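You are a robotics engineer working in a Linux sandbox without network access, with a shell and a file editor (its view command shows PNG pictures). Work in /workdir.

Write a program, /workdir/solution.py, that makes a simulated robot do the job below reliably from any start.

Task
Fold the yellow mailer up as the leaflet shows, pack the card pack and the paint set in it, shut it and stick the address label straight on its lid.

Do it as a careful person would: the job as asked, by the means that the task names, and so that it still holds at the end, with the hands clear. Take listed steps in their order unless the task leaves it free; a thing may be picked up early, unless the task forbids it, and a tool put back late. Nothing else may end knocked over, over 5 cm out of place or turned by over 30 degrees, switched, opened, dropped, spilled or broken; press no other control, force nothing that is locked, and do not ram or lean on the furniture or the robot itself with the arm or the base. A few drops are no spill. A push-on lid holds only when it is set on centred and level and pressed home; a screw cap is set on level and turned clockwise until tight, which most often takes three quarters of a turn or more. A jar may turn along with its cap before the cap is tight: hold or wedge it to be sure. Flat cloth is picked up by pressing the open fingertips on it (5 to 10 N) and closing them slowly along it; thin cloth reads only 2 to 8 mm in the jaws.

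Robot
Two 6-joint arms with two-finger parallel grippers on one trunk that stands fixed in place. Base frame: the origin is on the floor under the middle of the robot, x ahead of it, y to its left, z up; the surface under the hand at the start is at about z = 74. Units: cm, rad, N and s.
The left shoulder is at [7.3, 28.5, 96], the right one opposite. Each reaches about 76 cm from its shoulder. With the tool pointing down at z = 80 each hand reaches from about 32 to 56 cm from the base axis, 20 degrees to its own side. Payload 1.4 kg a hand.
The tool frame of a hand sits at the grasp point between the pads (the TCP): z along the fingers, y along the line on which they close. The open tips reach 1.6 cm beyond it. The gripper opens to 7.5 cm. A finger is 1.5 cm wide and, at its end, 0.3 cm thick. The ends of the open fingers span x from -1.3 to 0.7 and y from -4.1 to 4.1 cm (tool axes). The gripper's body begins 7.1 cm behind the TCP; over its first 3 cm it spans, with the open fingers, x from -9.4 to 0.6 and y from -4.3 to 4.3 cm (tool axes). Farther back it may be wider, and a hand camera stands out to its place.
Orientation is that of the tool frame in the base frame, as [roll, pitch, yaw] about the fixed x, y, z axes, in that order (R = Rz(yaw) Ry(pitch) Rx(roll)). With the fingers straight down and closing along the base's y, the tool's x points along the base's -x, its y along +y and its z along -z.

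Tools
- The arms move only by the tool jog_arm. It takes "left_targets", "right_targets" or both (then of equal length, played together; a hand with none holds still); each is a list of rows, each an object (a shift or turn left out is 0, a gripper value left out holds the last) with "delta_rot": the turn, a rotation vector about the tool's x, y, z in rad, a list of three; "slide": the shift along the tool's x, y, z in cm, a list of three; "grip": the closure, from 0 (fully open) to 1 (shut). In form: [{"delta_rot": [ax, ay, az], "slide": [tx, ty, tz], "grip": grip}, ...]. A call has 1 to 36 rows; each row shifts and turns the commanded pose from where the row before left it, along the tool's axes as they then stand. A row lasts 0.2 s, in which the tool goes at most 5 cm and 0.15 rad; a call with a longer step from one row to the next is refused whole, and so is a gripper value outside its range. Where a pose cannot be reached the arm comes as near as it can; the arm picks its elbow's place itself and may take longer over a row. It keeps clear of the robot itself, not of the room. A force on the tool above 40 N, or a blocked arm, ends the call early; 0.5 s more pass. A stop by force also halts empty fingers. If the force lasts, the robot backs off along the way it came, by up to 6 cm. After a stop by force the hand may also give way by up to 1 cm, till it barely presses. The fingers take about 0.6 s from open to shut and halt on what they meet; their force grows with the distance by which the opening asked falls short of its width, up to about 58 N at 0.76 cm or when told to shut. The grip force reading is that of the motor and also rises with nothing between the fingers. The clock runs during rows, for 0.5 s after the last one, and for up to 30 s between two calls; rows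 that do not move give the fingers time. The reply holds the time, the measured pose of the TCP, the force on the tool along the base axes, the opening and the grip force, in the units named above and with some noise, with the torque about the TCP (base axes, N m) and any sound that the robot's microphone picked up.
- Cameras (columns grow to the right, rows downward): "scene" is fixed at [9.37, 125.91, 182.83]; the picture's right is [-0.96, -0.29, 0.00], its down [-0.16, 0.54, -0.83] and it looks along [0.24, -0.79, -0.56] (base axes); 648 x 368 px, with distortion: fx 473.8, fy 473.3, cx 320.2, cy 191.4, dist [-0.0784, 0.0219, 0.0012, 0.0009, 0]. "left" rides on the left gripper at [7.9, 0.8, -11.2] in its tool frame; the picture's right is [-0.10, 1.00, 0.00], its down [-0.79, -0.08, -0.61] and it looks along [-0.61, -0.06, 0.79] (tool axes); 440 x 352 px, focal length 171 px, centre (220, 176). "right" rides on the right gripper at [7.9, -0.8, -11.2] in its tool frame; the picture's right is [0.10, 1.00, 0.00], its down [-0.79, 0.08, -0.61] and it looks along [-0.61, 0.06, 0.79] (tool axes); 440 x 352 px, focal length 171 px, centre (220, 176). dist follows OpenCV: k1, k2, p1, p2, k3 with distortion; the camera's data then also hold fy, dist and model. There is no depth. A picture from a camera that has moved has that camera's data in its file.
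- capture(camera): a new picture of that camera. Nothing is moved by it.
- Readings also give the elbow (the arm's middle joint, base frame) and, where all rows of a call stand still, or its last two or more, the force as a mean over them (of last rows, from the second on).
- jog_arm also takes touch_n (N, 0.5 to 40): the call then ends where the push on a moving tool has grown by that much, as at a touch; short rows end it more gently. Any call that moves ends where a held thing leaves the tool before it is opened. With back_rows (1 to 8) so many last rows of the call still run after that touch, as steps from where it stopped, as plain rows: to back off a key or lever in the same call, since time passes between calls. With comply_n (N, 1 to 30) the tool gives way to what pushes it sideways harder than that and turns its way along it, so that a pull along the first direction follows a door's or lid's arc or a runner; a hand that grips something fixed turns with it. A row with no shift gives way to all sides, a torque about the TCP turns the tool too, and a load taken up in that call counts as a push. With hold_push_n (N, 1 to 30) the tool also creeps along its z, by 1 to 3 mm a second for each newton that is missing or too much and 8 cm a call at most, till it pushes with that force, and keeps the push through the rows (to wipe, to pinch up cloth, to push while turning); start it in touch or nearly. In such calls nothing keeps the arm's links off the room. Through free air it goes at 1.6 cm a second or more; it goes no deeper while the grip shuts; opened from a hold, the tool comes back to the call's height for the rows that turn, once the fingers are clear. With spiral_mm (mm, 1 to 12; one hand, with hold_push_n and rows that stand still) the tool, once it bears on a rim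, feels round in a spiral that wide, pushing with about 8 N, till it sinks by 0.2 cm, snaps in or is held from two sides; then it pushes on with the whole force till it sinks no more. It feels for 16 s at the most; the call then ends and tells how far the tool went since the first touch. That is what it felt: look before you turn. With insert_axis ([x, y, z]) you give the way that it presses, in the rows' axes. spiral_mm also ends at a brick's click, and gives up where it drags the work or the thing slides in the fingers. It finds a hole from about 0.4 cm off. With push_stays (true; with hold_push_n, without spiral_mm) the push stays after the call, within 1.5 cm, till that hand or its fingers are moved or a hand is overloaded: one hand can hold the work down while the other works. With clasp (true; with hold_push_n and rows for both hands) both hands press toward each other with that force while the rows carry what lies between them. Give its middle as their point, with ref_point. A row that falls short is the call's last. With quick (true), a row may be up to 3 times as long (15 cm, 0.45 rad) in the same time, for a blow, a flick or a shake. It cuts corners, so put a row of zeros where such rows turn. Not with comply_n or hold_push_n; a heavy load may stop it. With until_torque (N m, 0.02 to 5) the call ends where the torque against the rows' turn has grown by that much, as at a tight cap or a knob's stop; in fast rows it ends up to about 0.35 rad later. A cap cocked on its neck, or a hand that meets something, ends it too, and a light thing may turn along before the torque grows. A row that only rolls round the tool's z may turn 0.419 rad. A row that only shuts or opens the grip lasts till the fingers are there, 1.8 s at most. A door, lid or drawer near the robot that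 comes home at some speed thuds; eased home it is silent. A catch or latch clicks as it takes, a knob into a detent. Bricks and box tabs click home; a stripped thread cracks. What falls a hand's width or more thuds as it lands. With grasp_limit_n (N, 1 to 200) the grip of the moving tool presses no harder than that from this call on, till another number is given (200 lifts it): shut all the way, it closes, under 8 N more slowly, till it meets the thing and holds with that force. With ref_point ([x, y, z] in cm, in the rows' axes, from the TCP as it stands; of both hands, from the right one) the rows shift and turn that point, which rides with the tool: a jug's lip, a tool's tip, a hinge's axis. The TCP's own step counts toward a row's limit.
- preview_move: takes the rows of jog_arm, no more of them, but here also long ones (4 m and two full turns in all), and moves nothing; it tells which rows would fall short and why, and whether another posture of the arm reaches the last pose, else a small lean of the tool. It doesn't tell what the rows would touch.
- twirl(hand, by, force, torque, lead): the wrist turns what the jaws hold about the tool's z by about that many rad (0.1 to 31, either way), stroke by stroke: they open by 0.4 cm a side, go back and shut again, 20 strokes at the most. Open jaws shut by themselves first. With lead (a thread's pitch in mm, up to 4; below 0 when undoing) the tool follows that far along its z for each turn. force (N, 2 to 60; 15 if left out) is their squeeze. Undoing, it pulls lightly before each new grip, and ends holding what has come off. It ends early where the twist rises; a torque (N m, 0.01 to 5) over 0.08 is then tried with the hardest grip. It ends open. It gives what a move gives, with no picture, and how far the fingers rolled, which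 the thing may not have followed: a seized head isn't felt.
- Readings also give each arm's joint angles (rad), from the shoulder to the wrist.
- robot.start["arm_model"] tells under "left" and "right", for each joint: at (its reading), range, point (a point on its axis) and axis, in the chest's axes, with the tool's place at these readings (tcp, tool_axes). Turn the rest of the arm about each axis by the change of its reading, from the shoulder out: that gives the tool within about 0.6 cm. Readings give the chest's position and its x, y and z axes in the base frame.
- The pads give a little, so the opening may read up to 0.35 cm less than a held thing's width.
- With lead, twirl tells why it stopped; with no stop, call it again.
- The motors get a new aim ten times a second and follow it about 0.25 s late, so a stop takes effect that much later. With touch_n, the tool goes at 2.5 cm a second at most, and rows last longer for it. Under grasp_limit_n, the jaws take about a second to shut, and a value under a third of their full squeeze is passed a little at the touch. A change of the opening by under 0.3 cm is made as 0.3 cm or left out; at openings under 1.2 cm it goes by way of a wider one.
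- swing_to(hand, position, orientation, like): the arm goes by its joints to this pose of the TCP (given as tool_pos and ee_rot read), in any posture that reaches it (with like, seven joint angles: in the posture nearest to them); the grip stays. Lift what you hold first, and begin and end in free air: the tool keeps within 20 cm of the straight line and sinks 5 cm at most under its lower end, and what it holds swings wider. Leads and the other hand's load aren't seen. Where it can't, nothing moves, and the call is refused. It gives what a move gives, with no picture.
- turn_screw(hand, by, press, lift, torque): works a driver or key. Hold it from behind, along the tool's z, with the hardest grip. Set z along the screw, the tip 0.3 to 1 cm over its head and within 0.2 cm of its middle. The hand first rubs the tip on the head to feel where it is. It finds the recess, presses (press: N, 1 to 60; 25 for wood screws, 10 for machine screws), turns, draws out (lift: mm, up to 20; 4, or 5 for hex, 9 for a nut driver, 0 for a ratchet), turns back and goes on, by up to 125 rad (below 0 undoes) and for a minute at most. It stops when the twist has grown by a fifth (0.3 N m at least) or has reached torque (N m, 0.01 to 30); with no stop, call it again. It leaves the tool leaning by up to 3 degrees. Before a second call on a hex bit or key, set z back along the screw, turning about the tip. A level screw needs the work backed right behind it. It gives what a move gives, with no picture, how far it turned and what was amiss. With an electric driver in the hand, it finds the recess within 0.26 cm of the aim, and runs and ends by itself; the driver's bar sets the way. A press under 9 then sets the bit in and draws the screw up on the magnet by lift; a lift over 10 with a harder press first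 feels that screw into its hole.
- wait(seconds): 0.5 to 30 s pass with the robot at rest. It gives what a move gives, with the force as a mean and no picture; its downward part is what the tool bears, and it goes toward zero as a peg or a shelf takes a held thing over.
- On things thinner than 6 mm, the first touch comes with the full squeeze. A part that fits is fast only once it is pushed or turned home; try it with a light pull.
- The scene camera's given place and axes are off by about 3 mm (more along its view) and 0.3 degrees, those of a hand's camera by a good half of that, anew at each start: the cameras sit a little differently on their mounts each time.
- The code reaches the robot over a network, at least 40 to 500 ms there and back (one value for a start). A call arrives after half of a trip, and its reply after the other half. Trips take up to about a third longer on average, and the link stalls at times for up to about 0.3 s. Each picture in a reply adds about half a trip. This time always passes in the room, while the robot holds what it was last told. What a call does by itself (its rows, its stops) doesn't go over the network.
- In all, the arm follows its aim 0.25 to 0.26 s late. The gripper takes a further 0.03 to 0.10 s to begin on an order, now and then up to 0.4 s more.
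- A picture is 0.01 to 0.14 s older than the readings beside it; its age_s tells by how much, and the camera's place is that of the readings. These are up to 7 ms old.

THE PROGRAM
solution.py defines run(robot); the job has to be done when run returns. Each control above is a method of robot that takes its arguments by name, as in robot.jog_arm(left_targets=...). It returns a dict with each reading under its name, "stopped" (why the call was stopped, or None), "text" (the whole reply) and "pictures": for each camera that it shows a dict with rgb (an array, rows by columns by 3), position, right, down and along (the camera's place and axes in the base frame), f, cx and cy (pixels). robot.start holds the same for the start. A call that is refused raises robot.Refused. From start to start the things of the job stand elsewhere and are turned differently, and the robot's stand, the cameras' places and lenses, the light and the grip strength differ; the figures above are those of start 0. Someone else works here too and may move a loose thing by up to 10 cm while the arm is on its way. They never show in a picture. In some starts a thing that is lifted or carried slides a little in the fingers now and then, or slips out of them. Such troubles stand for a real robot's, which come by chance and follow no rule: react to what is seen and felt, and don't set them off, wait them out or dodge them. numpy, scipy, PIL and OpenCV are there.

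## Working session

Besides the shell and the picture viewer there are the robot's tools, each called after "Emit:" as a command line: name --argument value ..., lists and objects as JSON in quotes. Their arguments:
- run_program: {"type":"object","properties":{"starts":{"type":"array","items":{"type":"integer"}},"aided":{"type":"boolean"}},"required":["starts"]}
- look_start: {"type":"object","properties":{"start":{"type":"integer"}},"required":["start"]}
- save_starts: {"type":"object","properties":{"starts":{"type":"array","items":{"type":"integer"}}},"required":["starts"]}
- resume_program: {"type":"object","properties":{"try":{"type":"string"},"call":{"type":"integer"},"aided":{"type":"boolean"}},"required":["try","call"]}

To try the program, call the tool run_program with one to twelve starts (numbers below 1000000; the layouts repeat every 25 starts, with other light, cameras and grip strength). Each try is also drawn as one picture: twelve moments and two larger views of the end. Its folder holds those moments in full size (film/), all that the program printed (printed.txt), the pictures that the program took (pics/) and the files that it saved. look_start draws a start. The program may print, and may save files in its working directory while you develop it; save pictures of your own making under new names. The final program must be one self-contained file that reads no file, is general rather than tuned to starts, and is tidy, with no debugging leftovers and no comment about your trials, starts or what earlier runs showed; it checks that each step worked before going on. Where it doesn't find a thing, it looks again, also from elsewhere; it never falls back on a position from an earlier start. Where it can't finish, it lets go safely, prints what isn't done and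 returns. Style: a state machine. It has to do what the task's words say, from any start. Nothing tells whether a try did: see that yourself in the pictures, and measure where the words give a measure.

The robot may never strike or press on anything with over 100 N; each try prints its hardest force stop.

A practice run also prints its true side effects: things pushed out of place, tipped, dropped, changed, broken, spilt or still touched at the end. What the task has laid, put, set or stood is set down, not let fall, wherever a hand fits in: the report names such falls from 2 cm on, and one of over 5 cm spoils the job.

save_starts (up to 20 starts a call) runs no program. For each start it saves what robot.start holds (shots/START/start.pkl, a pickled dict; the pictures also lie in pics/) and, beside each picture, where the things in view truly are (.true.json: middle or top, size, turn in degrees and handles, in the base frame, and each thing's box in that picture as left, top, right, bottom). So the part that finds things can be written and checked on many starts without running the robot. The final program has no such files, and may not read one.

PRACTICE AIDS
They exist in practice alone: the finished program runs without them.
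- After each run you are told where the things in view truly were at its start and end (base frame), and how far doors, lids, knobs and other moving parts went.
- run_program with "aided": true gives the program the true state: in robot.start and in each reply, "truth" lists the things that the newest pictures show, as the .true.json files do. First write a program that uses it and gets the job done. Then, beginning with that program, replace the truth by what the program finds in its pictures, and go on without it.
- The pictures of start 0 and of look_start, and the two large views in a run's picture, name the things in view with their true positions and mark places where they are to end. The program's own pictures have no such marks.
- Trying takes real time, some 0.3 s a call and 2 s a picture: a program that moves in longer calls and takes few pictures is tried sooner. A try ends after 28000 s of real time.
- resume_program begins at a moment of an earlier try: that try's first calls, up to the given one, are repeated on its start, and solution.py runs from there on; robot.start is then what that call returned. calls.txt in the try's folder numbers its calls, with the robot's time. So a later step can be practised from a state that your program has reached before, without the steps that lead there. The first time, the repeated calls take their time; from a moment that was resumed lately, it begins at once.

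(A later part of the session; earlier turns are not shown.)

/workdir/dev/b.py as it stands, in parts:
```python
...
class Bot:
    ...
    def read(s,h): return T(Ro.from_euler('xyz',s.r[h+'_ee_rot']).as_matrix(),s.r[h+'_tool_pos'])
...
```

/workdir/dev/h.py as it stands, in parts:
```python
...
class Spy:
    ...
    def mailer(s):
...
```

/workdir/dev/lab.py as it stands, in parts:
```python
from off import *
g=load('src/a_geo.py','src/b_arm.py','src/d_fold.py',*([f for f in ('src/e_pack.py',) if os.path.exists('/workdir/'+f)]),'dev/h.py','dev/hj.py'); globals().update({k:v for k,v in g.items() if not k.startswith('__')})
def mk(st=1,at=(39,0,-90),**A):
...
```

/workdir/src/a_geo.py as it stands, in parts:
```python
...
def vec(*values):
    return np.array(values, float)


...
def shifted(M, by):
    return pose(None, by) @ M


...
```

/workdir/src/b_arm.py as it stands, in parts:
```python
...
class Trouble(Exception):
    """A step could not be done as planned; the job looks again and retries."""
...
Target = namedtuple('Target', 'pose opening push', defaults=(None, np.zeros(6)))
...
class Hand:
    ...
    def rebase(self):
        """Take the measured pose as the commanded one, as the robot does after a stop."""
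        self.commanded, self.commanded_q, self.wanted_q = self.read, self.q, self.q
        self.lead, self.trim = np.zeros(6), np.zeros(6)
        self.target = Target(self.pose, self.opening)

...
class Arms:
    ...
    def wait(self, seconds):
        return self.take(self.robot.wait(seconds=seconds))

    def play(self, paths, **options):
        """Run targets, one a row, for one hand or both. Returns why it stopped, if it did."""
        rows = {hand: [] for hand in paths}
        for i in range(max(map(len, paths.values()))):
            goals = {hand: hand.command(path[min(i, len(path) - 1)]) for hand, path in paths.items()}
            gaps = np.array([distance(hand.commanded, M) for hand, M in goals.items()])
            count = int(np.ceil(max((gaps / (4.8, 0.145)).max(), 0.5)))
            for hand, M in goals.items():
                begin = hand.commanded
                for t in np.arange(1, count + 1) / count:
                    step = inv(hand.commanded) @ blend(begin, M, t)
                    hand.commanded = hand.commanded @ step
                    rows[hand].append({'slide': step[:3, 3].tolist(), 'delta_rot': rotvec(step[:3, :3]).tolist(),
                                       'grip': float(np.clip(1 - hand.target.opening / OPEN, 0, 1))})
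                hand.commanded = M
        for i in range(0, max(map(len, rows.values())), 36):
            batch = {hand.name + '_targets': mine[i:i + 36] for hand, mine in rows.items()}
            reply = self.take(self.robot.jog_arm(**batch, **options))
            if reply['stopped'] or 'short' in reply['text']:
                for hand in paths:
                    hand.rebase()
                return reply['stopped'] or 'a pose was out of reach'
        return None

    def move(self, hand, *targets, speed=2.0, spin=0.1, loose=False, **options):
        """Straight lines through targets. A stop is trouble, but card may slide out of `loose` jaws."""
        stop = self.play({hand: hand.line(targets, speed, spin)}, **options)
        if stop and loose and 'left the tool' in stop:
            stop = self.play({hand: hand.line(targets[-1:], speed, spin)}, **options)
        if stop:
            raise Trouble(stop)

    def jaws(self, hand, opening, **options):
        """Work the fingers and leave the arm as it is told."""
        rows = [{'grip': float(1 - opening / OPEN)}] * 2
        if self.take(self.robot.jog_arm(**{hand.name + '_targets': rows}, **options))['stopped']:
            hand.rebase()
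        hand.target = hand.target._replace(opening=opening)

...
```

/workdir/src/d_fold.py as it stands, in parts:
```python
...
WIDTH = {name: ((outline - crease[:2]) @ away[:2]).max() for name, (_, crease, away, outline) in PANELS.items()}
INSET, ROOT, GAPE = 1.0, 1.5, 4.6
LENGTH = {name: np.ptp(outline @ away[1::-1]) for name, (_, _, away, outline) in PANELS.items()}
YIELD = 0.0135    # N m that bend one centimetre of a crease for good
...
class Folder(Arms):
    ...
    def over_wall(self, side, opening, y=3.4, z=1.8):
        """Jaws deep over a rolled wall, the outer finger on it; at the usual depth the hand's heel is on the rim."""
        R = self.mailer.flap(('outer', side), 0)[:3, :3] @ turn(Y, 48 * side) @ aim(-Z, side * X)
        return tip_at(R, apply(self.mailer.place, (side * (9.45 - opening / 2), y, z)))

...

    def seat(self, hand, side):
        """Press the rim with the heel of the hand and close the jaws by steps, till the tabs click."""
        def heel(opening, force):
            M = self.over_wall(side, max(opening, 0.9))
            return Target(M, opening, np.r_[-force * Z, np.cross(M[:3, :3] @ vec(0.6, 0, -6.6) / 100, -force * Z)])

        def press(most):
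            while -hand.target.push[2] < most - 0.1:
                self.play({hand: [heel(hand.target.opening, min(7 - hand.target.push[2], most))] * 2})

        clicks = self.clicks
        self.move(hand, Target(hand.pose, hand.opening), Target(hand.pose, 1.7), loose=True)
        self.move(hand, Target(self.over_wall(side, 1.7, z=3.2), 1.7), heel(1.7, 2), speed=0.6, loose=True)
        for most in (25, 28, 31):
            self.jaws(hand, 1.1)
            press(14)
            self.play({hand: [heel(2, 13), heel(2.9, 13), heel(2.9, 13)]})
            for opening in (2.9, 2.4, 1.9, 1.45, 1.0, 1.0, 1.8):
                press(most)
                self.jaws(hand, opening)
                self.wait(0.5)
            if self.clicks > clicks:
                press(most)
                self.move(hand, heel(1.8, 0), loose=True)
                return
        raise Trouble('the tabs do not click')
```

```bash
cd /workdir; dev/lg 058_start1 | sed 's/m\[.*F/F/' | head -120; sed -n '360,372p' runs/058_start1/calls.txt | cut -c1-250
```

```text
 tab 7.87 0.56 #296 jaws 1.50>1.41 grip 5 Fz 2 Rr=48 
#297 447s l [-9.6 3.5 2.9] F [-0 -1 5] o0.21 lag8.4/0.26 Ri=121 Lbe=66 Rr=52 |box 0.4 0.1 -0.1 -3° t0 
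#298 448s r [9.2 0.3 2.9] F [-0 -0 1] o1.67 Rr=48 |box 0.4 0.1 -0.1 -3° t0 
#299 451s r [9.3 3.1 1.9] F [2 -2 8] o1.71 Lbe=61 |box 0.8 1.3 -0.1 3° t0 
 tab 8.39 0.47 #300 jaws 1.10>1.20 grip 4 Fz 0 Rr=54 stopped in row 2 (right hand): the held thing left the tool; the comma
#301 453s r [9.4 3.2 2 ] F [0 1 2] o1.16 |box 0.6 1.5 0.0 3° t1 stopped in row 1 (right hand): the held thing left the tool; th
#302 454s r [9.4 3.2 1.8] F [2 -2 9] o1.13 lag3.2/0.09 Rr=57 |box 0.6 1.4 0.0 3° t0 
#303 455s r [9.4 3.2 1.8] F [1 -2 16] o1.12 lag6.5/0.20 Ri=120 |box 0.6 1.4 0.0 3° t0 
#304 457s r [8.5 3.2 1.6] F [3 -3 16] o2.93 lag6.2/0.18 Ri=99 Rr=61 |box 0.7 1.4 0.0 3° t0 
#305 458s r [8.6 3 1.6] F [-1 0 20] o2.93 lag9.4/0.28 |box 0.7 1.4 0.0 3° t0 
#306 459s r [8.9 2.8 1.2] F [0 -0 25] o2.93 lag11.2/0.34 Ri=97 Rr=66 |box 0.7 1.4 0.0 3° t0 
 tab 6.86 0.58 #307 jaws 2.90>2.93 grip 0 Fz 26  
 tab 7.56 0.33 #309 jaws 2.40>2.28 grip 1 Fz 26 Rr=74 Rfe=91 
 tab 7.82 0.45 #311 jaws 1.90>1.88 grip 1 Fz 2 Ri=110 Lbe=63 Rr=62 Rfe=90 stopped in row 2 (right hand): the held thing left the tool; the comma
#313 467s r [8.5 3.4 1.7] F [-2 2 9] o1.88 lag3.3/0.10 Ri=104 Rr=66 |box 0.1 1.6 0.0 3° t0 
#314 468s r [8.5 3.3 1.7] F [-2 1 16] o1.86 lag6.6/0.21 |box 0.1 1.6 0.0 3° t0 
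#315 469s r [8.6 3.1 1.5] F [-2 2 20] o1.86 lag9.7/0.31 Ri=102 Rr=68 |box 0.1 1.6 0.0 3° t0 
#316 470s r [8.6 3.1 1.5] F [-3 2 23] o1.85 lag11.5/0.37 Ri=98 Rr=73 |box 0.1 1.6 0.0 3° t0 
 tab 7.91 0.32 #317 jaws 1.45>1.57 grip 12 Fz 25 Ri=101 Rr=72 
 tab 8.70 0.31 #319 jaws 1.00>0.90 grip 40 Fz 3 Ri=110 Rr=70 stopped in row 2 (right hand): the held thing left the tool; the comma
#321 477s r [8.8 3.5 1.8] F [-1 2 7] o0.88 lag3.6/0.11 |box -0.1 1.7 0.0 2° t0 
#322 478s r [8.7 3.3 1.6] F [0 2 12] o0.88 lag6.9/0.21 |box -0.1 1.7 0.0 2° t0 
#323 479s r [8.7 3.2 1.5] F [-0 1 17] o0.88 lag10.1/0.32 |box -0.1 1.7 0.0 2° t0 
#324 480s r [8.7 3.1 1.5] F [1 1 20] o0.88 lag11.9/0.38 |box -0.1 1.6 0.0 2° t0 
 tab 8.70 0.31 #325 jaws 1.00>0.88 grip 40 Fz 21  
 tab 7.76 0.33 #327 jaws 1.80>1.76 grip 0 Fz 21 Ri=97 Rr=74 
 tab 8.28 0.32 #329 jaws 1.10>1.25 grip 11 Fz 22 Ri=107 Rr=69 
#330 488s r [8.2 3.1 1.5] F [2 1 14] o2.93 lag6.2/0.18 |box 0.2 1.5 0.0 3° t0 
#331 489s r [8.3 2.8 1.3] F [1 0 23] o2.93 lag9.2/0.28 |box 0.2 1.5 0.0 3° t0 
#332 490s r [8.4 2.6 0.9] F [0 3 24] o2.93 lag12.1/0.38 |box 0.2 1.5 0.0 3° t0 
#333 491s r [8.5 2.6 0.9] F [1 2 28] o2.93 lag12.6/0.39 Ri=106 |box 0.2 1.5 0.0 3° t0 
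 tab 8.27 0.32 #334 jaws 2.90>2.93 grip 0 Fz 26  
 tab 8.27 0.31 #336 jaws 2.40>2.45 grip 1 Fz 30  
 tab 8.27 0.31 #338 jaws 1.90>1.88 grip 1 Fz 29 Rbe=91 Rfe=91 
 tab 8.28 0.32 #340 jaws 1.45>1.68 grip 11 Fz 30 Ri=108 
 tab 8.55 0.32 #342 jaws 1.00>1.11 grip 9 Fz 28 Ri=110 
 tab 8.57 0.32 #344 jaws 1.00>1.09 grip 8 Fz 29  
 tab 7.86 0.32 #346 jaws 1.80>1.81 grip 0 Fz 28 Ri=99 Rbe=90 Rr=74 Rfe=89 
 tab 8.28 0.32 #348 jaws 1.10>1.27 grip 16 Fz 29 Ri=107 Rbe=92 Rfe=91 Rr=69 
#349 510s r [8.1 3.1 1.6] F [1 0 16] o2.86 lag6.2/0.19 Rbe=90 Rfe=90 |box 0.3 1.5 0.0 3° t0 
#350 511s r [8.3 2.7 1.2] F [0 -0 23] o2.87 lag9.1/0.27 |box 0.3 1.4 0.0 3° t0 
#351 512s r [8.5 2.4 0.7] F [-1 2 26] o2.87 lag12.0/0.35 |box 0.3 1.4 0.0 3° t0 
#352 513s r [8.5 2.4 0.7] F [-1 4 28] o2.86 lag13.8/0.42 Ri=106 Rr=70 |box 0.3 1.4 0.0 3° t0 
 tab 8.28 0.31 #353 jaws 2.90>2.87 grip 0 Fz 30  
 tab 8.29 0.31 #355 jaws 2.40>2.39 grip 1 Fz 31  
 tab 8.28 0.31 #357 jaws 1.90>1.92 grip 1 Fz 31  
 tab 8.28 0.32 #359 jaws 1.45>1.62 grip 11 Fz 33 Ri=108 Rbe=92 Rfe=91 Rr=69 
 tab 8.69 0.30 #361 jaws 1.00>1.09 grip 9 Fz 30 Ri=110 Rbe=90 Rr=70 
 tab 8.69 0.29 #363 jaws 1.00>1.09 grip 8 Fz 30  
  SOUND #365 heard: click, click ['heard']
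 tab 8.57 0.20 #365 jaws 1.80>1.81 grip 1 Fz 28 Ri=99 Rfe=90 Rr=80 
#367 530s r [9 3.1 1.5] F [-1 -1 4] o1.81 Rr=82 |box 0.3 1.4 -0.1 2° t0 
#368 533s l [-11.5 2.2 12.1] F [0 2 -2] o3.01 lag6.4/0.27 fr=88 ba=87 |box -0.2 2.7 -0.1 0° t0 
#369 534s r [9.2 0.3 2.6] F [-2 2 -2] o1.79 |box 0.2 1.9 -0.1 -3° t0 
#370 535s r [9.2 0.3 2.5] F [-1 1 5] o0.85 Rr=80 |box 0.4 1.5 0.0 -1° t0 
 => rolled fr=88 ba=87 Rfe=90 Rbe=90 Ro=90 Rr=80 Ri=100 Lfe=-8 Lbe=63 Li=68 [41.6 -0.7] -92
== CK 372 rolled t=535 Lfe=-8 fr=88 Li=68 Lbe=63 ba=87 Ri=100 Rr=80 Rfe=90 Ro=90 Rbe=90
 > sweep a flap round left (yaw -176 tilt 24, (0.4, 4), 148) cost 1.7 k5 fr/finger4:1.5 other:4.4
#373 541s l [-10.9 -4 13 ] F [-2 -2 0] o0.00 lag5.7/0.27 
#376 546s l [-4.2 1.1 10 ] F [-2 -0 0] o0.00 lag8.0/0.28 
#378 550s l [-9.8 2 15.9] F [1 0 -1] o0.00 lag6.1/0.27 
 => swept fr=88 ba=87 Rfe=90 Rbe=90 Ro=90 Rr=80 Ri=100 Lfe=-8 Lbe=63 Li=68 [41.6 -0.7] -92
== CK 380 swept t=550 Lfe=-8 fr=88 Li=68 Lbe=63 ba=87 Ri=100 Rr=80 Rfe=90 Ro=90 Rbe=90
 > sweep a flap round left (yaw -176 tilt 24, (0.4, 4), 148) cost 1.7 k5 fr/finger4:1.5 other:4.4
#381 554s l [-10.8 -3.7 13 ] F [1 3 0] o0.00 lag5.9/0.27 
#384 558s l [-4.2 1.5 10.4] F [1 1 -0] o0.00 lag8.5/0.29 
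#386 562s l [-9.8 1.9 15.8] F [1 -1 -2] o0.00 lag6.0/0.27 
 => swept fr=88 ba=87 Rfe=90 Rbe=90 Ro=90 Rr=80 Ri=100 Lfe=-8 Lbe=62 Li=68 [41.5 -0.7] -92
== CK 388 swept t=562 Lfe=-8 fr=88 Li=68 Lbe=62 ba=87 Ri=100 Rr=80 Rfe=90 Ro=90 Rbe=90
 > sweep a flap round left (yaw 82 tilt 29, (0, 4), 152) cost 2.0 k5 ba/finger0:1.8 other:3.4
#389 570s l [-12.4 7.8 16.1] F [-0 -3 1] o0.00 lag7.2/0.26 Lw=-5 li=-4 
#392 574s l [-5.7 9.5 12.3] F [-3 -5 -0] o0.00 lag7.8/0.20 Ri=101 Lw=-2 li=-10 ba=84 |box 0.9 0.9 0.0 -4° t0 
#394 578s l [-10.8 6.5 17.1] F [1 1 -2] o0.00 lag6.7/0.27 |box 0.9 0.8 -0.1 -3° t0 
 => swept fr=88 ba=84 li=-10 Rfe=90 Rbe=90 Ro=90 Rr=80 Ri=101 Lfe=-8 Lbe=62 Lw=-2 Li=68 [42.3 -1.6] -95
== CK 396 swept t=578 Lfe=-8 fr=88 Li=68 Lbe=62 ba=84 Ri=101 Rr=80 Rfe=90 Ro=90 Rbe=90 li=-10 Lw=-2
 > sweep a flap round left (yaw 88 tilt 16, (0, 4), 152) cost 1.8 k5 other:1.8 ba/finger0:2.0
#397 581s l [-12.9 8.2 17.1] F [-1 -2 -1] o0.00 lag8.0/0.28 li=-1 
#400 585s l [-9.2 12.5 15.4] F [-9 -2 2] o0.00 lag12.4/0.32 Lw=2 li=-12 tu=-3 |box 0.6 0.5 0.1 -3° t1 
#402 589s l [-11.3 6.6 18 ] F [0 0 -2] o0.00 lag7.2/0.26 tu=-1 ba=86 li=1 |box 0.1 -0.3 -0.1 2° t0 
 => swept fr=88 ba=86 Rfe=90 Rbe=90 Ro=90 Rr=80 Ri=101 Lfe=-8 Lbe=62 Lw=2 Li=68 [41.9 -1.7] -93
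== CK 404 swept t=589 Lfe=-8 fr=88 Li=68 Lbe=62 ba=86 Ri=101 Rr=80 Rfe=90 Ro=90 Rbe=90 Lw=2
 > pinch a flap left ((-2, -25, -1), 2.4, 86.5, (Lo=48 Li=48, Lo=96 Li=0)) cost 1.9 k1 feeder/finger6:3.2 Lfe/finger2:3.4
#405 595s l [-17.1 -0.6 14.3] F [1 3 -0] o4.63 lag5.1/0.27 
#408 597s l [-16.4 2.8 9.7] F [-1 -3 1] o4.63 lag6.5/0.27 
#409 598s l [-16.2 3.2 9.5] F [-0 -3 0] o4.63 lag6.7/0.28 
#410 598s l [-16 3 9.4] F [-1 -1 -1] o4.63 lag7.0/0.29 
#411 599s l [-16 3 9.4] F [-1 -2 1] o4.63 lag7.0/0.29 
#412 601s l [-15.8 3 9.2] F [-1 0 -0] o1.34 lag6.7/0.27 
#413 602s l [-16.1 3 9.1] F [1 2 -1] o0.00 lag6.7/0.27 
#414 604s l [-14.9 2.9 9.7] F [0 1 -2] o0.00 lag6.5/0.27 
TROUBLE the flap is not between the fingers
360 521.8 s wait
361 523.0 s jog_arm
362 524.2 s wait
363 525.2 s jog_arm
364 526.3 s wait
365 527.5 s jog_arm
366 528.7 s wait
367 530.5 s jog_arm
368 533.2 s jog_arm
369 534.2 s jog_arm
370 535.3 s jog_arm
371 535.4 s capture
372 535.6 s capture
```

```bash
cd /workdir; python3 - <<'E'
import re
p='src/b_arm.py'; s=open(p).read()
s=s.replace("""                for hand in paths:
                    hand.rebase()
                return reply['stopped'] or 'a pose was out of reach'
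        return None
""","""                self.after_stop(paths)
                return reply['stopped'] or 'a pose was out of reach'
        return None

    def after_stop(self, moving):
        \"\"\"A stop cancels what both arms were told; a hand that only held something down presses anew.\"\"\"
        resting = {hand: hand.target for hand in self.hands.values() if hand not in moving}
        for hand in self.hands.values():
            hand.rebase()
        for hand, target in resting.items():
            hand.target = hand.target._replace(opening=target.opening)
            if target.push.any():
                self.play({hand: [target]})
""")
s=s.replace("""**options))['stopped']:
            hand.rebase()
""","""**options))['stopped']:
            self.after_stop([hand])
""")
open(p,'w').write(s)
p='src/d_fold.py'; s=open(p).read()
a=s.index("        for most in (25, 28, 31):"); b=s.index("        raise Trouble('the tabs do not click')")
s=s[:a]+"""        for most in (29, 31, 33, 33, 33):
            for opening in (1.4, 0.6, 1.8):
                press(most)
                self.jaws(hand, opening)
                self.wait(0.5)
            if self.clicks > clicks:
                self.move(hand, heel(1.8, 0), loose=True)
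                return
"""+s[b:]
open(p,'w').write(s)
E
dev/mk dev/x5.py; cd dev; ./o x5.py | tail -8
```

```text
  File "sol", line 1155, in s_seat
  File "sol", line 1040, in _lj
  File "sol", line 494, in jaws
  File "sol", line 988, in g
  File "/workdir/dev/off.py", line 15, in jog_arm
    M=M@g['twist'](row['delta_rot']+row['slide']); r[h+'_opening']=max(.3,7.5*(1-row['grip'])); n=max(n,len(k[h+'_targets']))
                   ~~~^^^^^^^^^^^^^
KeyError: 'delta_rot'
```

Emit:
resume_program --try "056_start1" --call 295 --aided true

```text
start 1: the program ran to its end; ended at 494 s after 40 calls; force stops 0; side effects: parcel left back ear is still touched; parcel right side is still touched; parcel right roll is still touched; picture: runs/059_start1/film.png
truly, at the start (base frame, cm): yellow mailer middle [36.7, 1.4, 74.1], turned -88.0 degrees; card pack middle [44.5, -31.8, 76.0], turned -172.0 degrees; yellow mailer inside top [37.1, 1.4, 74.3], turned -88.0 degrees; paint set middle [45.1, -41.8, 76.0], turned -179.0 degrees; address label middle [42.7, 30.3, 81.5], turned -73.0 degrees; yellow mailer left front ear middle [27.6, 12.8, 74.1], turned to -0.0 degrees (shut 90.0, open 0.0); yellow mailer left outer wall middle [36.4, 13.8, 74.1], turned to -0.0 degrees (shut 90.0, open 0.0); yellow mailer left wall top middle [36.3, 17.2, 74.1], turned to 0.0 degrees (shut 90.0, open 0.0); yellow mailer front wall middle [27.8, 1.2, 74.1], turned to 0.0 degrees (shut 90.0, open 0.0); yellow mailer left inner wall middle [36.2, 20.5, 74.1], turned to 0.0 degrees (shut 90.0, open 0.0); yellow mailer left back ear middle [45.2, 13.3, 74.1], turned to 0.0 degrees (shut 90.0, open 0.0); yellow mailer back wall middle [45.7, 1.7, 74.1],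 turned to -0.0 degrees (shut 90.0, open 0.0); yellow mailer right inner wall middle [37.2, -17.7, 74.1], turned to 0.0 degrees (shut 90.0, open 0.0); yellow mailer right wall top middle [37.1, -14.3, 74.1], turned to 0.0 degrees (shut 90.0, open 0.0); yellow mailer right front ear middle [28.2, -10.4, 74.1], turned to -0.0 degrees (shut 90.0, open 0.0); yellow mailer right outer wall middle [37.1, -11.0, 74.1], turned to -0.0 degrees (shut 90.0, open 0.0)
truly, at the end (base frame, cm): yellow mailer middle [41.5, -0.9, 74.2], turned -88.0 degrees; card pack middle [44.5, -31.8, 76.0], turned -172.0 degrees; yellow mailer inside top [41.9, -0.9, 74.3], turned -88.0 degrees; paint set middle [45.1, -41.8, 76.0], turned -179.0 degrees; address label middle [42.7, 30.3, 81.5], turned -73.0 degrees; yellow mailer right inner wall middle [41.7, -9.5, 77.5], turned to 106.7 degrees (shut 90.0, open 0.0); yellow mailer right outer wall middle [41.7, -10.3, 77.2], turned to 89.7 degrees (shut 90.0, open 0.0); yellow mailer left back ear middle [44.7, 9.4, 77.0], turned to 61.6 degrees (shut 90.0, open 0.0); yellow mailer right back ear middle [44.9, -9.9, 77.0], turned to 89.5 degrees (shut 90.0, open 0.0); yellow mailer right wall top middle [41.7, -10.0, 80.4], turned to 70.5 degrees (shut 90.0, open 0.0); yellow mailer right front ear middle [38.0, -10.1, 77.4], turned to 89.5 degrees (shut 90.0, open 0.0); yellow mailer left outer wall middle [41.1, 11.5, 74.2], turned to 0.2 degrees (shut 90.0, open 0.0); yellow mailer left wall top middle [41.0, 14.8, 74.2], turned to -0.5 degrees (shut 90.0, open 0.0); yellow mailer left inner wall middle [41.0, 16.3, 77.0], turned to 68.9 degrees (shut 90.0, open 0.0); yellow mailer left front ear middle [34.5, 10.5, 77.0], turned to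 -8.2 degrees (shut 90.0, open 0.0); yellow mailer left lid wing middle [46.9, 9.7, 86.1], turned to 0.2 degrees (shut 90.0, open 0.0)
truly, parts that move: yellow mailer left front ear turns from 90 (shut) to 0 (open) degrees: -0 at the start, -8.3 to -0 on the way, -8.2 at the end; yellow mailer left outer wall turns from 90 (shut) to 0 (open) degrees: -0 at the start, -0 to 0.2 on the way, 0.2 at the end; yellow mailer left wall top turns from 90 (shut) to 0 (open) degrees: 0 at the start, -0.5 to 0 on the way, -0.5 at the end; yellow mailer front wall turns from 90 (shut) to 0 (open) degrees: 0 at the start, 0 to 82.8 on the way, 82.8 at the end; yellow mailer left inner wall turns from 90 (shut) to 0 (open) degrees: 0 at the start, 0 to 68.9 on the way, 68.9 at the end; yellow mailer left back ear turns from 90 (shut) to 0 (open) degrees: 0 at the start, 0 to 66 on the way, 61.6 at the end; yellow mailer back wall turns from 90 (shut) to 0 (open) degrees: -0 at the start, -0 to -0 on the way, -0 at the end; yellow mailer right inner wall turns from 90 (shut) to 0 (open) degrees: 0 at the start, 0 to 122.9 on the way, 106.7 at the end
```

```bash
cd /workdir; dev/lg 059_start1 | sed 's/m\[.*F/F/' | head -70; cat dev/off.py
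```

```text
 tab 7.87 0.56 #296 jaws 1.50>1.41 grip 5 Fz 2 Rr=48 
#297 447s l [-9.6 3.5 2.9] F [-0 -1 5] o0.21 lag8.4/0.26 Ri=121 Lbe=66 Rr=52 |box 0.4 0.1 -0.1 -3° t0 
#298 448s r [9.2 0.3 2.9] F [0 -1 1] o1.67 Rr=49 |box 0.4 0.1 -0.1 -3° t0 
#299 451s r [9.3 3.1 1.9] F [2 -1 7] o1.71 Lbe=61 |box 0.7 1.3 -0.1 3° t0 
#300 452s r [9.2 3.1 1.9] F [1 -1 11] o1.69 lag4.6/0.13 |box 0.7 1.3 -0.1 3° t0 
#301 453s r [9.2 3.1 1.8] F [1 -2 21] o1.69 lag8.0/0.24 |box 0.7 1.3 -0.1 3° t0 
#302 454s r [9.4 2.9 1.6] F [1 -1 25] o1.69 lag10.9/0.33 Rr=50 |box 0.7 1.3 -0.1 3° t0 
#303 455s r [9.6 2.7 1.2] F [-1 1 28] o1.68 lag13.3/0.42 |box 0.7 1.3 -0.1 3° t0 
 tab 8.24 0.44 #304 jaws 1.40>1.41 grip 2 Fz 32 Ri=117 Rr=58 
 tab 8.69 0.40 #306 jaws 0.60>0.94 grip 32 Fz 31 Rr=61 
 tab 7.93 0.32 #308 jaws 1.80>1.76 grip 0 Fz 27 Ri=100 Rr=72 
#310 464s r [9.4 2.5 0.9] F [1 1 31] o1.81 lag13.9/0.44 |box 0.7 1.3 -0.1 3° t0 
 tab 7.98 0.32 #311 jaws 1.40>1.57 grip 15 Fz 32 Ri=103 Rbe=92 Rr=70 Rfe=92 
 tab 8.69 0.31 #313 jaws 0.60>0.94 grip 34 Fz 33 Ri=111 Rbe=90 
 tab 8.45 0.31 #315 jaws 1.80>1.83 grip 0 Fz 30 Ri=108 Rfe=90 
#317 472s r [9.2 2.5 0.9] F [-1 -0 35] o1.83 lag14.9/0.47 |box 0.7 1.3 0.0 3° t0 
 tab 8.45 0.31 #318 jaws 1.40>1.47 grip 1 Fz 35  
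 tab 8.70 0.30 #320 jaws 0.60>0.97 grip 32 Fz 36 Ri=110 
 tab 8.54 0.31 #322 jaws 1.80>1.76 grip 0 Fz 33 Ri=108 
 tab 8.53 0.31 #324 jaws 1.40>1.39 grip 2 Fz 34  
 tab 8.69 0.31 #326 jaws 0.60>0.95 grip 30 Fz 36 Ri=110 
 tab 8.54 0.31 #328 jaws 1.80>1.76 grip 1 Fz 35  
 tab 8.54 0.31 #330 jaws 1.40>1.40 grip 2 Fz 35  
 tab 8.69 0.31 #332 jaws 0.60>0.97 grip 33 Fz 35  
 tab 8.40 0.31 #334 jaws 1.80>1.75 grip 0 Fz 32 Ri=107 
TROUBLE the tabs do not click
import sys,os,pickle,json
os.environ['OPENBLAS_NUM_THREADS']='1'
def load(*files):
    g={'__name__':'solmod'}; exec(compile(''.join(open('/workdir/'+f).read() for f in files),'sol','exec'),g); return g
class Refused(Exception): pass
class Fake:
    Refused=Refused
    def __init__(s,g,st=1):
        s.g=g; s.start={k:v for k,v in pickle.load(open(f'/workdir/shots/{st}/start.pkl','rb')).items()}; s.r=dict(s.start); s.r['stopped']=None; s.r['text']=''; s.r.pop('truth',None)
    def jog_arm(s,**k):
        g=s.g; Ro=g['Rotation']; r=s.r=dict(s.r); n=0
        for h in('left','right'):
            M=g['pose'](Ro.from_euler('xyz',r[h+'_ee_rot']).as_matrix(),r[h+'_tool_pos'])
            for row in k.get(h+'_targets',[]):
                M=M@g['twist'](row['delta_rot']+row['slide']); r[h+'_opening']=max(.3,7.5*(1-row['grip'])); n=max(n,len(k[h+'_targets']))
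            r[h+'_ee_rot']=Ro.from_matrix(M[:3,:3]).as_euler('xyz'); r[h+'_tool_pos']=M[:3,3]
        r['time']+=.2*n+.8; return r
    def wait(s,seconds): s.r['time']+=seconds; return s.r
def truth(s):
    T={}
    for c in ['scene','left','right']:
        for t in json.load(open(f'/workdir/shots/{s}/pics/000_{c}.true.json'))['things']: T[t['name']]=t
    return T
```

```bash
cd /workdir; python3 - <<'E'
p='src/d_fold.py'; s=open(p).read()
a=s.index("    def seat(self, hand, side):")
s=s[:a]+'''    def seat(self, hand, side):
        """Press the rim with the heel of the hand while one finger pushes the tabs over their slots."""
        M = shifted(self.over_wall(side, 1), 0.9 * side * self.mailer.place[:3, 0])

        def heel(opening, force):
            return Target(M, opening, np.r_[-force * Z, np.cross(M[:3, :3] @ HEEL / 100, -force * Z)])

        clicks = self.clicks
        self.move(hand, Target(hand.pose, hand.opening), Target(hand.pose, 1.7), loose=True)
        self.move(hand, Target(shifted(M, 1.4 * Z), 3.4), heel(3.4, 2), speed=0.6, loose=True)
        for most, opening in product((29, 32, 33), (3.4, 2.8, 2.3, 1.9, 1.5, 1.1, 1.1, 2)):
            while -hand.target.push[2] < most - 0.1:
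                self.play({hand: [heel(hand.target.opening, min(7 - hand.target.push[2], most))] * 2})
            self.jaws(hand, opening)
            if self.clicks > clicks:
                self.wait(1)
                self.move(hand, heel(hand.target.opening, 0), loose=True)
                return
        raise Trouble('the tabs do not click')
'''
s=s.replace("INSET, ROOT, GAPE = 1.0, 1.5, 4.6","INSET, ROOT, GAPE = 1.0, 1.5, 4.6\nHEEL = vec(0.6, 0, -7.2)")
open(p,'w').write(s)
p='dev/off.py'; s=open(p).read()
s=s.replace("row['delta_rot']+row['slide']","row.get('delta_rot',[0]*3)+row.get('slide',[0]*3)")
open(p,'w').write(s)
E
dev/mk dev/x5.py; cd dev; ./o x5.py | tail -8
```

```text
 => swept fr=89 ba=97 Rfe=90 Rbe=90 Ro=90 Rr=90 Ri=90 Lfe=86 Lbe=88 Li=74 [39.  0.] -90
 > pinch a flap left ((0, -45, -1), 2.4, 74.2, (Lo=48 Li=48, Lo=96 Li=0)) cost 3.9 k0 trunk/cam:0.5 j3:4.0
 => lifted fr=89 ba=97 Rfe=90 Rbe=90 Ro=90 Rr=90 Ri=90 Lfe=86 Lbe=88 Lo=49 Li=7 [39.  0.] -90
 > roll a side wall left (35, 50) cost 2.6 k7 li/finger12:0.2 other:2.2
 => squeezed fr=89 ba=97 Rfe=90 Rbe=90 Ro=90 Rr=90 Ri=90 Lfe=86 Lbe=88 Lo=49 Li=7 [39.  0.] -90
 => rolled fr=89 ba=97 Rfe=90 Rbe=90 Ro=90 Rr=90 Ri=90 Lfe=90 Lbe=90 Lo=90 Lr=90 Li=90 [39.  0.] -90
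 => box fr=89 ba=97 Rfe=90 Rbe=90 Ro=90 Rr=90 Ri=90 Lfe=90 Lbe=90 Lo=90 Lr=90 Li=90 [39.  0.] -90
cpu 18.37914490699768
```

Emit:
resume_program --try "056_start1" --call 295 --aided true

```text
start 1: the program ran to its end; ended at 604 s after 130 calls; force stops 1, the hardest at 40 N; side effects: parcel right side is still touched; parcel right inner is still touched; parcel front is still touched; parcel left roll is still touched; picture: runs/060_start1/film.png
truly, at the start (base frame, cm): yellow mailer middle [36.7, 1.4, 74.1], turned -88.0 degrees; card pack middle [44.5, -31.8, 76.0], turned -172.0 degrees; yellow mailer inside top [37.1, 1.4, 74.3], turned -88.0 degrees; paint set middle [45.1, -41.8, 76.0], turned -179.0 degrees; address label middle [42.7, 30.3, 81.5], turned -73.0 degrees; yellow mailer left front ear middle [27.6, 12.8, 74.1], turned to -0.0 degrees (shut 90.0, open 0.0); yellow mailer left outer wall middle [36.4, 13.8, 74.1], turned to -0.0 degrees (shut 90.0, open 0.0); yellow mailer left wall top middle [36.3, 17.2, 74.1], turned to 0.0 degrees (shut 90.0, open 0.0); yellow mailer front wall middle [27.8, 1.2, 74.1], turned to 0.0 degrees (shut 90.0, open 0.0); yellow mailer left inner wall middle [36.2, 20.5, 74.1], turned to 0.0 degrees (shut 90.0, open 0.0); yellow mailer left back ear middle [45.2, 13.3, 74.1], turned to 0.0 degrees (shut 90.0, open 0.0); yellow mailer back wall middle [45.7, 1.7, 74.1], turned to -0.0 degrees (shut 90.0, open 0.0); yellow mailer right inner wall middle [37.2, -17.7, 74.1], turned to 0.0 degrees (shut 90.0, open 0.0); yellow mailer right wall top middle [37.1, -14.3, 74.1], turned to 0.0 degrees (shut 90.0, open 0.0); yellow mailer right front ear middle [28.2, -10.4, 74.1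], turned to -0.0 degrees (shut 90.0, open 0.0); yellow mailer right outer wall middle [37.1, -11.0, 74.1], turned to -0.0 degrees (shut 90.0, open 0.0)
truly, at the end (base frame, cm): yellow mailer middle [40.5, -0.6, 74.2], turned -91.0 degrees; card pack middle [44.5, -31.8, 76.0], turned -172.0 degrees; paint set middle [45.1, -41.8, 76.0], turned -179.0 degrees; address label middle [42.7, 30.3, 81.5], turned -73.0 degrees; yellow mailer right front ear middle [36.8, -9.5, 77.3], turned to 89.5 degrees (shut 90.0, open 0.0); yellow mailer right outer wall middle [40.2, -10.0, 77.4], turned to 89.8 degrees (shut 90.0, open 0.0); yellow mailer right inner wall middle [40.2, -9.3, 77.4], turned to 93.8 degrees (shut 90.0, open 0.0); yellow mailer left inner wall middle [40.7, 7.9, 77.5], turned to 105.1 degrees (shut 90.0, open 0.0); yellow mailer left outer wall middle [40.7, 8.7, 77.2], turned to 89.6 degrees (shut 90.0, open 0.0); yellow mailer right wall top middle [40.2, -9.6, 80.4], turned to 86.7 degrees (shut 90.0, open 0.0); yellow mailer left wall top middle [40.7, 8.4, 80.4], turned to 70.8 degrees (shut 90.0, open 0.0); yellow mailer left front ear middle [37.3, 8.5, 77.2], turned to 89.5 degrees (shut 90.0, open 0.0); yellow mailer back wall middle [46.4, -0.8, 77.3], turned to 89.3 degrees (shut 90.0, open 0.0); yellow mailer front wall middle [34.4, -0.5, 77.2], turned to 87.9 degrees (shut 90.0, open 0.0); yellow mailer left lid wing middle [46.8, 9.8, 86.1], turned to 0.2 degrees (shut 90.0, open 0.0); yellow mailer right lid wing middle [46.3, -11.1, 86.3], turned to 0.3 degrees (shut 90.0, open 0.0)
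truly, parts that move: yellow mailer left front ear turns from 90 (shut) to 0 (open) degrees: -0 at the start, -8.3 to 169.1 on the way, 89.5 at the end; yellow mailer left outer wall turns from 90 (shut) to 0 (open) degrees: -0 at the start, -0 to 90.6 on the way, 89.6 at the end; yellow mailer left wall top turns from 90 (shut) to 0 (open) degrees: 0 at the start, -2.4 to 89.6 on the way, 70.8 at the end; yellow mailer front wall turns from 90 (shut) to 0 (open) degrees: 0 at the start, 0 to 88.1 on the way, 87.9 at the end; yellow mailer left inner wall turns from 90 (shut) to 0 (open) degrees: 0 at the start, 0 to 138.2 on the way, 105.1 at the end; yellow mailer left back ear turns from 90 (shut) to 0 (open) degrees: 0 at the start, 0 to 170.4 on the way, 89.5 at the end; yellow mailer back wall turns from 90 (shut) to 0 (open) degrees: -0 at the start, -0 to 90 on the way, 89.3 at the end; yellow mailer right inner wall turns from 90 (shut) to 0 (open) degrees: 0 at the start, 0 to 122.9 on the way, 93.8 at the end
```

```bash
cd /workdir; dev/lg 060_start1 | sed 's/m\[.*F/F/' | head -120
```

```text
 tab 7.87 0.56 #296 jaws 1.50>1.41 grip 5 Fz 2 Rr=48 
#297 447s l [-9.5 3.6 3 ] F [0 2 2] o0.21 lag8.5/0.27 Ri=121 Lbe=66 Rr=52 |box 0.5 0.1 -0.1 -3° t0 
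#298 449s r [9.1 0.3 2.9] F [0 -1 1] o1.68 Rr=48 |box 0.5 0.1 -0.1 -3° t0 
#299 451s r [9.4 3.3 1.9] F [-0 -2 6] o3.37 Ri=117 Lbe=62 Rr=42 |box 1.0 0.8 -0.1 1° t0 
#300 452s r [9.3 3.3 1.9] F [-0 -1 12] o3.37 lag5.1/0.15 Ri=112 Rr=47 |box 1.0 0.8 -0.1 1° t0 
#301 453s r [9.2 3.3 1.8] F [-2 0 15] o3.37 lag8.4/0.26 Ri=106 Rr=54 |box 1.0 0.8 -0.1 1° t0 
#302 454s r [9.2 2.9 1.3] F [-2 0 22] o3.35 lag11.1/0.35 Ri=78 Ro=89 Rr=81 |box 1.0 0.8 -0.1 1° t0 
#303 455s r [9.2 2.9 1.2] F [-5 3 23] o3.35 lag13.7/0.44 Ri=76 Rr=83 |box 1.0 0.8 -0.1 1° t0 
 tab 6.45 0.55 #304 jaws 3.40>3.33 grip 0 Fz 24 Ri=74 Rr=85 
 tab 6.97 0.32 #305 jaws 2.80>2.81 grip 0 Fz 23 Rr=89 
 tab 6.98 0.32 #306 jaws 2.30>2.45 grip 7 Fz 25 Ri=80 Ro=90 Rbe=93 Rr=84 Rfe=91 
 tab 7.08 0.32 #307 jaws 1.90>2.23 grip 29 Fz 26 Ri=84 Rr=82 
 tab 7.61 0.32 #308 jaws 1.50>1.74 grip 28 Fz 27 Ri=96 Rr=74 
#310 463s l [-10.1 2.8 2.7] F [1 4 5] o0.22 lag7.1/0.24 Ri=110 Lbe=60 Rbe=90 Rr=69 Rfe=90 |box 0.7 0.6 -0.1 3° t0 
 tab 8.53 0.32 #310 jaws 1.10>1.12 grip 2 Fz 5  
#311 464s r [9.4 3 1.6] F [-0 2 6] o1.09 Rr=72 |box 0.6 0.5 -0.1 3° t0 
#312 465s r [9.4 2.8 1.4] F [-0 3 10] o1.08 lag6.1/0.19 Ri=104 Rr=76 |box 0.6 0.5 -0.1 3° t0 
  SOUND #313 heard: click, click ['heard']
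#313 466s r [9.4 2.7 1.2] F [-1 0 20] o1.06 lag9.1/0.28 Ri=98 Rr=83 |box 0.6 0.4 -0.1 3° t0 
#314 468s r [9.6 2.4 0.6] F [-1 2 24] o1.08 lag11.8/0.37 Ri=90 Rr=90 |box 0.6 0.4 -0.1 3° t0 
#315 469s r [9.6 2.4 0.6] F [-2 3 26] o1.08 lag12.2/0.38 |box 0.6 0.4 -0.1 3° t0 
 tab 8.69 0.08 #316 jaws 1.10>1.08 grip 1 Fz 26  
#318 473s r [9.6 3 1.3] F [1 -2 5] o1.08 |box 0.6 0.4 -0.1 3° t0 
#319 476s l [-12.9 -2.7 6.6] F [-1 1 -3] o3.01 ba=90 |box 0.6 0.4 -0.1 3° t0 
#320 477s r [9.6 -0.3 1.9] F [1 0 -2] o1.76 fr=88 |box 0.9 0.1 -0.1 2° t0 
#321 478s r [9.6 -0.4 1.8] F [-1 1 3] o0.88 Ri=92 Rr=88 |box 0.6 0.0 -0.1 2° t0 
 => rolled fr=88 ba=90 Rfe=90 Rbe=90 Ro=90 Rr=88 Ri=92 Lfe=-8 Lbe=60 Li=69 [40.1 -0.9] -89
== CK 323 rolled t=478 Lfe=-8 fr=88 Li=69 Lbe=60 ba=90 Ri=92 Rr=88 Rfe=90 Ro=90 Rbe=90
 > sweep a flap round left (yaw 86 tilt 24, (0.4, 4), 148) cost 2.0 k5 fr/finger4:1.6 other:1.7
#327 488s l [-6.2 -3.9 3.2] F [-0 3 1] o0.00 Lfe=169 |box 0.1 0.2 -0.1 -1° t0 
#329 492s l [-11 -2.5 8.6] F [1 -1 -1] o0.00 Lfe=94 |box 0.1 0.2 -0.1 -1° t0 
 => swept fr=88 ba=90 Rfe=90 Rbe=90 Ro=90 Rr=88 Ri=93 Lfe=94 Lbe=60 Li=69 [40.3 -1. ] -91
== CK 331 swept t=492 Lfe=94 fr=88 Li=69 Lbe=60 ba=90 Ri=93 Rr=88 Rfe=90 Ro=90 Rbe=90
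 > sweep a flap round left (yaw 82 tilt 29, (0, 4), 152) cost 2.7 k3 Lfe/finger1:1.1 feeder/cam:3.8
#335 500s l [-5.3 5 3.7] F [-2 -3 0] o0.00 Lbe=170 
#337 504s l [-10.9 2 8.8] F [1 -0 -2] o0.00 Lbe=94 
 => swept fr=88 ba=90 Rfe=90 Rbe=90 Ro=90 Rr=88 Ri=93 Lfe=94 Lbe=94 Li=69 [40.3 -0.9] -91
== CK 339 swept t=504 Lfe=94 fr=88 Li=69 Lbe=94 ba=90 Ri=93 Rr=88 Rfe=90 Ro=90 Rbe=90
 > pinch a flap left ((-2, -25, -1), 2.4, 86.7, (Lo=48 Li=48, Lo=96 Li=0)) cost 2.0 k1 feeder/finger5:2.9 Lw/finger12:3.2
#345 513s l [-17.5 -2 3.3] F [1 2 -1] o1.39 Lr=1 
#346 514s l [-16.8 -1.9 3.6] F [2 0 -1] o0.24 Li=80 Lr=3 
#347 516s l [-16.4 -1.9 3.8] F [-1 -2 -0] o0.21 Lo=3 
#349 520s l [-8.4 -1.7 10.3] F [-7 -3 -1] o0.21 lag4.1/0.17 Li=4 Lo=90 |box 0.4 0.3 -0.1 -1° t0 
#350 522s l [-16 -1.9 8.2] F [3 -1 -1] o0.21 Li=11 Lr=-2 Lo=46 
#351 525s l [-19.6 -5 13.5] F [1 0 -2] o3.01 Li=22 
 => lifted fr=88 ba=90 Rfe=90 Rbe=90 Ro=90 Rr=88 Ri=93 Lfe=94 Lbe=94 Lo=46 Li=22 [40.3 -0.8] -91
== CK 353 lifted t=525 Lfe=94 Lo=46 fr=88 Li=22 Lbe=94 ba=90 Ri=93 Rr=88 Rfe=90 Ro=90 Rbe=90
 > roll a side wall left (35, 50) cost 1.2 k1 feeder/finger8:1.6 Li/body:4.9
#358 530s l [-15.1 0.3 7.1] F [-2 -0 -0] o4.03 Li=35 Lr=1 Lo=54 
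#359 530s l [-11.6 0.9 7 ] F [-1 -0 2] o4.54 Lr=4 Li=60 Lo=70 
#360 532s l [-10.6 0.8 6.2] F [-2 -0 4] o4.24 Lr=6 Li=83 
#361 533s l [-9.2 0.2 5.6] F [-2 -1 3] o4.24 Li=93 Lo=79 
#362 534s l [-8.3 0.3 5.2] F [-1 0 -1] o4.55 Lo=87 
#363 535s l [-7.8 0.5 4.8] F [-1 -1 0] o4.68 Lr=9 Li=98 Lo=90 
#364 536s l [-7.9 0.6 4.6] F [-2 -2 0] o3.81 Li=113 
#365 538s l [-8.1 0.9 4.1] F [0 0 1] o3.28 Li=127 Lo=88 
#366 539s l [-8.2 1 3.9] F [-2 -3 2] o2.53 Li=138 Lo=90 Lfe=90 Lbe=90 
#367 540s l [-8.4 1.3 3.9] F [-2 -3 2] o2.25 Li=132 Lr=21 
#368 542s l [-8.7 1.2 3.7] F [-2 -3 10] o0.92 lag3.1/0.09 Li=126 Lr=50 
 => squeezed fr=88 ba=90 Rfe=90 Rbe=90 Ro=90 Rr=88 Ri=93 Lfe=90 Lbe=90 Lo=91 Lr=52 Li=125 [40.3 -1.1] -92
== CK 370 squeezed t=542 Lfe=90 Lo=91 Lr=52 fr=88 Li=125 Lbe=90 ba=90 Ri=93 Rr=88 Rfe=90 Ro=90 Rbe=90
#371 544s l [-8.6 1 3.8] F [2 3 0] o1.83 Li=124 Lr=39 
#373 547s l [-9 3 2.1] F [0 -3 12] o3.37 lag4.9/0.14 Li=118 Lr=45 
#374 548s l [-8.7 3.1 1.8] F [3 -2 17] o3.35 lag7.9/0.25 Li=74 Lr=88 
#375 549s l [-8.8 2.8 1.6] F [1 -3 26] o3.35 lag10.8/0.34 
#376 550s l [-9 2.6 1.2] F [0 -4 30] o3.35 lag13.0/0.40 
 tab 6.76 0.39 #377 jaws 3.40>3.35 grip 0 Fz 30  
#379 553s r [8.8 -0.5 2 ] F [-2 2 -0] o0.85 Li=87 Lr=72 |box -0.1 0.3 0.0 -1° t0 
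 tab 6.45 0.74 #379 jaws 2.80>3.08 grip 0 Fz 4  
#380 554s l [-8.7 3.3 1.7] F [4 1 6] o2.74 lag3.3/0.11 Li=90 |box -0.1 0.3 0.0 -1° t0 
#381 555s l [-8.8 3.1 1.7] F [1 2 11] o2.74 lag6.3/0.19 Li=86 Lr=77 |box -0.1 0.3 0.0 -1° t0 
#382 556s l [-8.8 3 1.5] F [3 2 15] o2.73 lag9.2/0.29 Li=74 Lr=89 |box -0.2 0.2 0.0 -1° t0 
#383 557s l [-8.9 3 1.5] F [3 2 23] o2.74 lag12.2/0.39 |box -0.2 0.2 0.0 -1° t0 
#385 559s r [8.8 -0.4 2 ] F [-3 2 0] o0.85 Li=83 Lr=77 |box -0.1 0.4 0.0 -1° t1 
#385 559s l [-8.3 3.6 1.8] F [0 -0 4] o2.79 |box -0.1 0.4 0.0 -1° t1 stopped in row 2 (left hand): the arm was blocked; the comm
#386 561s l [-8.8 3.2 1.8] F [3 1 6] o2.74 lag3.7/0.12 |box -0.4 0.2 0.0 1° t0 
#387 562s l [-8.9 3.1 1.8] F [5 1 11] o2.74 lag6.7/0.21 |box -0.4 0.2 0.0 1° t0 
#388 563s l [-9 2.9 1.7] F [4 3 15] o2.74 lag9.6/0.31 Lr=80 |box -0.4 0.2 0.0 1° t0 
#390 565s r [8.5 -0.5 2 ] F [-1 1 -0] o0.85 Lr=76 |box -0.4 0.3 0.0 -1° t1 
#390 565s l [-8.7 3.4 1.9] F [0 -1 2] o2.79 |box -0.4 0.3 0.0 -1° t1 stopped in row 2 (left hand): the arm was blocked; the co
#391 566s l [-8.9 3.3 1.8] F [4 1 4] o2.74 lag3.2/0.11 Li=87 |box -0.4 0.3 0.0 -1° t1 
#392 567s l [-8.9 3.2 1.8] F [4 1 8] o2.74 lag6.3/0.20 |box -0.4 0.2 0.0 1° t1 
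#393 568s l [-9 3 1.6] F [4 1 15] o2.74 lag9.1/0.29 Li=80 Lr=82 |box -0.4 0.2 0.0 1° t1 
#394 569s l [-9 2.9 1.6] F [5 1 23] o2.72 lag12.1/0.39 Li=74 Lr=88 |box -0.4 0.2 0.0 -1° t1 
#395 570s l [-9 2.9 1.5] F [4 1 22] o2.73 lag12.6/0.40 |box -0.4 0.2 0.0 -1° t1 
#397 573s r [8.5 -0.5 2 ] F [-1 2 -0] o0.85 Li=92 Lr=75 |box -0.4 0.3 0.0 -1° t1 
 tab 7.21 0.44 #397 jaws 2.30>2.28 grip 0 Fz 3  
#398 574s l [-9.1 3.3 1.7] F [3 3 5] o2.25 lag3.4/0.11 |box -0.4 0.3 0.0 -1° t1 
#399 575s l [-9.1 3.2 1.8] F [4 3 9] o2.25 lag6.5/0.20 |box -0.4 0.3 0.0 -1° t1 
#400 576s l [-9.3 2.9 1.5] F [2 3 15] o2.25 lag9.2/0.29 Li=84 Lr=83 |box -0.5 0.2 0.0 1° t1 
#401 577s l [-9.3 2.9 1.6] F [4 3 22] o2.25 lag12.3/0.39 |box -0.5 0.2 0.0 1° t1 
#402 578s l [-9.3 2.9 1.4] F [3 2 24] o2.25 lag12.6/0.40 |box -0.5 0.2 0.0 1° t1 
 tab 7.27 0.32 #403 jaws 1.90>2.09 grip 15 Fz 25 Li=86 Lr=81 
 tab 7.77 0.32 #404 jaws 1.50>1.62 grip 12 Fz 26 Li=99 Lr=72 
 tab 8.17 0.32 #405 jaws 1.10>1.27 grip 16 Fz 24 Lbe=92 Li=106 Lr=69 Lfe=92 
 tab 8.19 0.32 #406 jaws 1.10>1.25 grip 15 Fz 26  
 tab 8.20 0.31 #407 jaws 2.00>2.03 grip 0 Fz 25 Lbe=90 Lr=71 Lfe=90 
#408 584s l [-9.5 2.7 1.3] F [1 -0 28] o2.03 lag13.8/0.43 Li=104 |box -0.4 0.2 0.0 1° t0 
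 tab 8.19 0.31 #409 jaws 3.40>3.37 grip 0 Fz 28  
 tab 8.20 0.31 #410 jaws 2.80>2.74 grip 0 Fz 30  
 tab 8.20 0.31 #411 jaws 2.30>2.23 grip 0 Fz 30  
 tab 8.19 0.31 #412 jaws 1.90>1.93 grip 0 Fz 32  
 tab 8.20 0.32 #413 jaws 1.50>1.55 grip 2 Fz 31 Li=106 Lr=69 
 tab 8.22 0.32 #414 jaws 1.10>1.26 grip 15 Fz 31 Lbe=92 Lfe=92 
 tab 8.23 0.32 #415 jaws 1.10>1.25 grip 13 Fz 31  
 tab 8.24 0.31 #416 jaws 2.00>2.02 grip 0 Fz 29 Lbe=90 Lfe=90 
#417 595s l [-9.4 2.7 1.4] F [2 1 31] o2.02 lag14.2/0.45 Lr=71 |box -0.5 0.2 0.0 1° t1 
 tab 8.22 0.31 #418 jaws 3.40>3.36 grip 0 Fz 28  
 tab 8.22 0.31 #419 jaws 2.80>2.73 grip 0 Fz 30  
 tab 8.22 0.31 #420 jaws 2.30>2.31 grip 0 Fz 31  
 tab 8.23 0.31 #421 jaws 1.90>1.90 grip 0 Fz 32  
 tab 8.23 0.32 #422 jaws 1.50>1.55 grip 2 Fz 33  
 tab 8.24 0.32 #423 jaws 1.10>1.33 grip 10 Fz 33 Lbe=92 Lr=69 Lfe=92 
 tab 8.25 0.32 #424 jaws 1.10>1.32 grip 9 Fz 32  
 tab 8.25 0.31 #425 jaws 2.00>1.99 grip 0 Fz 30 Lbe=90 Lr=71 Lfe=90 
TROUBLE the tabs do not click
```

```bash
cd /workdir; python3 - <<'E'
p='src/d_fold.py'; s=open(p).read()
a=s.index("    def seat(self, hand, side):")
s=s[:a]+'''    def seat(self, hand, side):
        """Bend the rim with the heel of the hand, squeeze the tabs over their slots and press them in."""
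        M = shifted(self.over_wall(side, 1), 0.3 * side * self.mailer.place[:3, 0])

        def heel(opening, force):
            return Target(M, opening, np.r_[-force * Z, np.cross(M[:3, :3] @ HEEL / 100, -force * Z)])

        def press(most):
            for _ in range(8):
                if -hand.target.push[2] < most - 2:
                    self.play({hand: [heel(hand.target.opening, min(8 - hand.target.push[2], most))]})

        clicks = self.clicks
        self.move(hand, Target(hand.pose, hand.opening), Target(hand.pose, 1.7), loose=True)
        self.move(hand, Target(shifted(M, 1.4 * Z), 3.4), heel(3.4, 2), speed=0.6, loose=True)
        for most in (24, 26, 30, 30):
            self.jaws(hand, 3.4)
            press(most)
            self.wait(0.5)
            self.move(hand, heel(3.4, 1), loose=True)
            for limit in (40, 12, 6, 3):
                self.jaws(hand, 0, grasp_limit_n=limit)
                press(most)
            self.jaws(hand, 1.6, grasp_limit_n=200)
            self.wait(0.5)
            self.move(hand, heel(1.6, 0), loose=True)
            if self.clicks > clicks:
                return
        raise Trouble('the tabs do not click')
'''
open(p,'w').write(s)
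E
sed -i "s/^FROM=.*/FROM=('060_start1',370,16)/" dev/x5.py; dev/mk dev/x5.py
```

```text
(no output)
```

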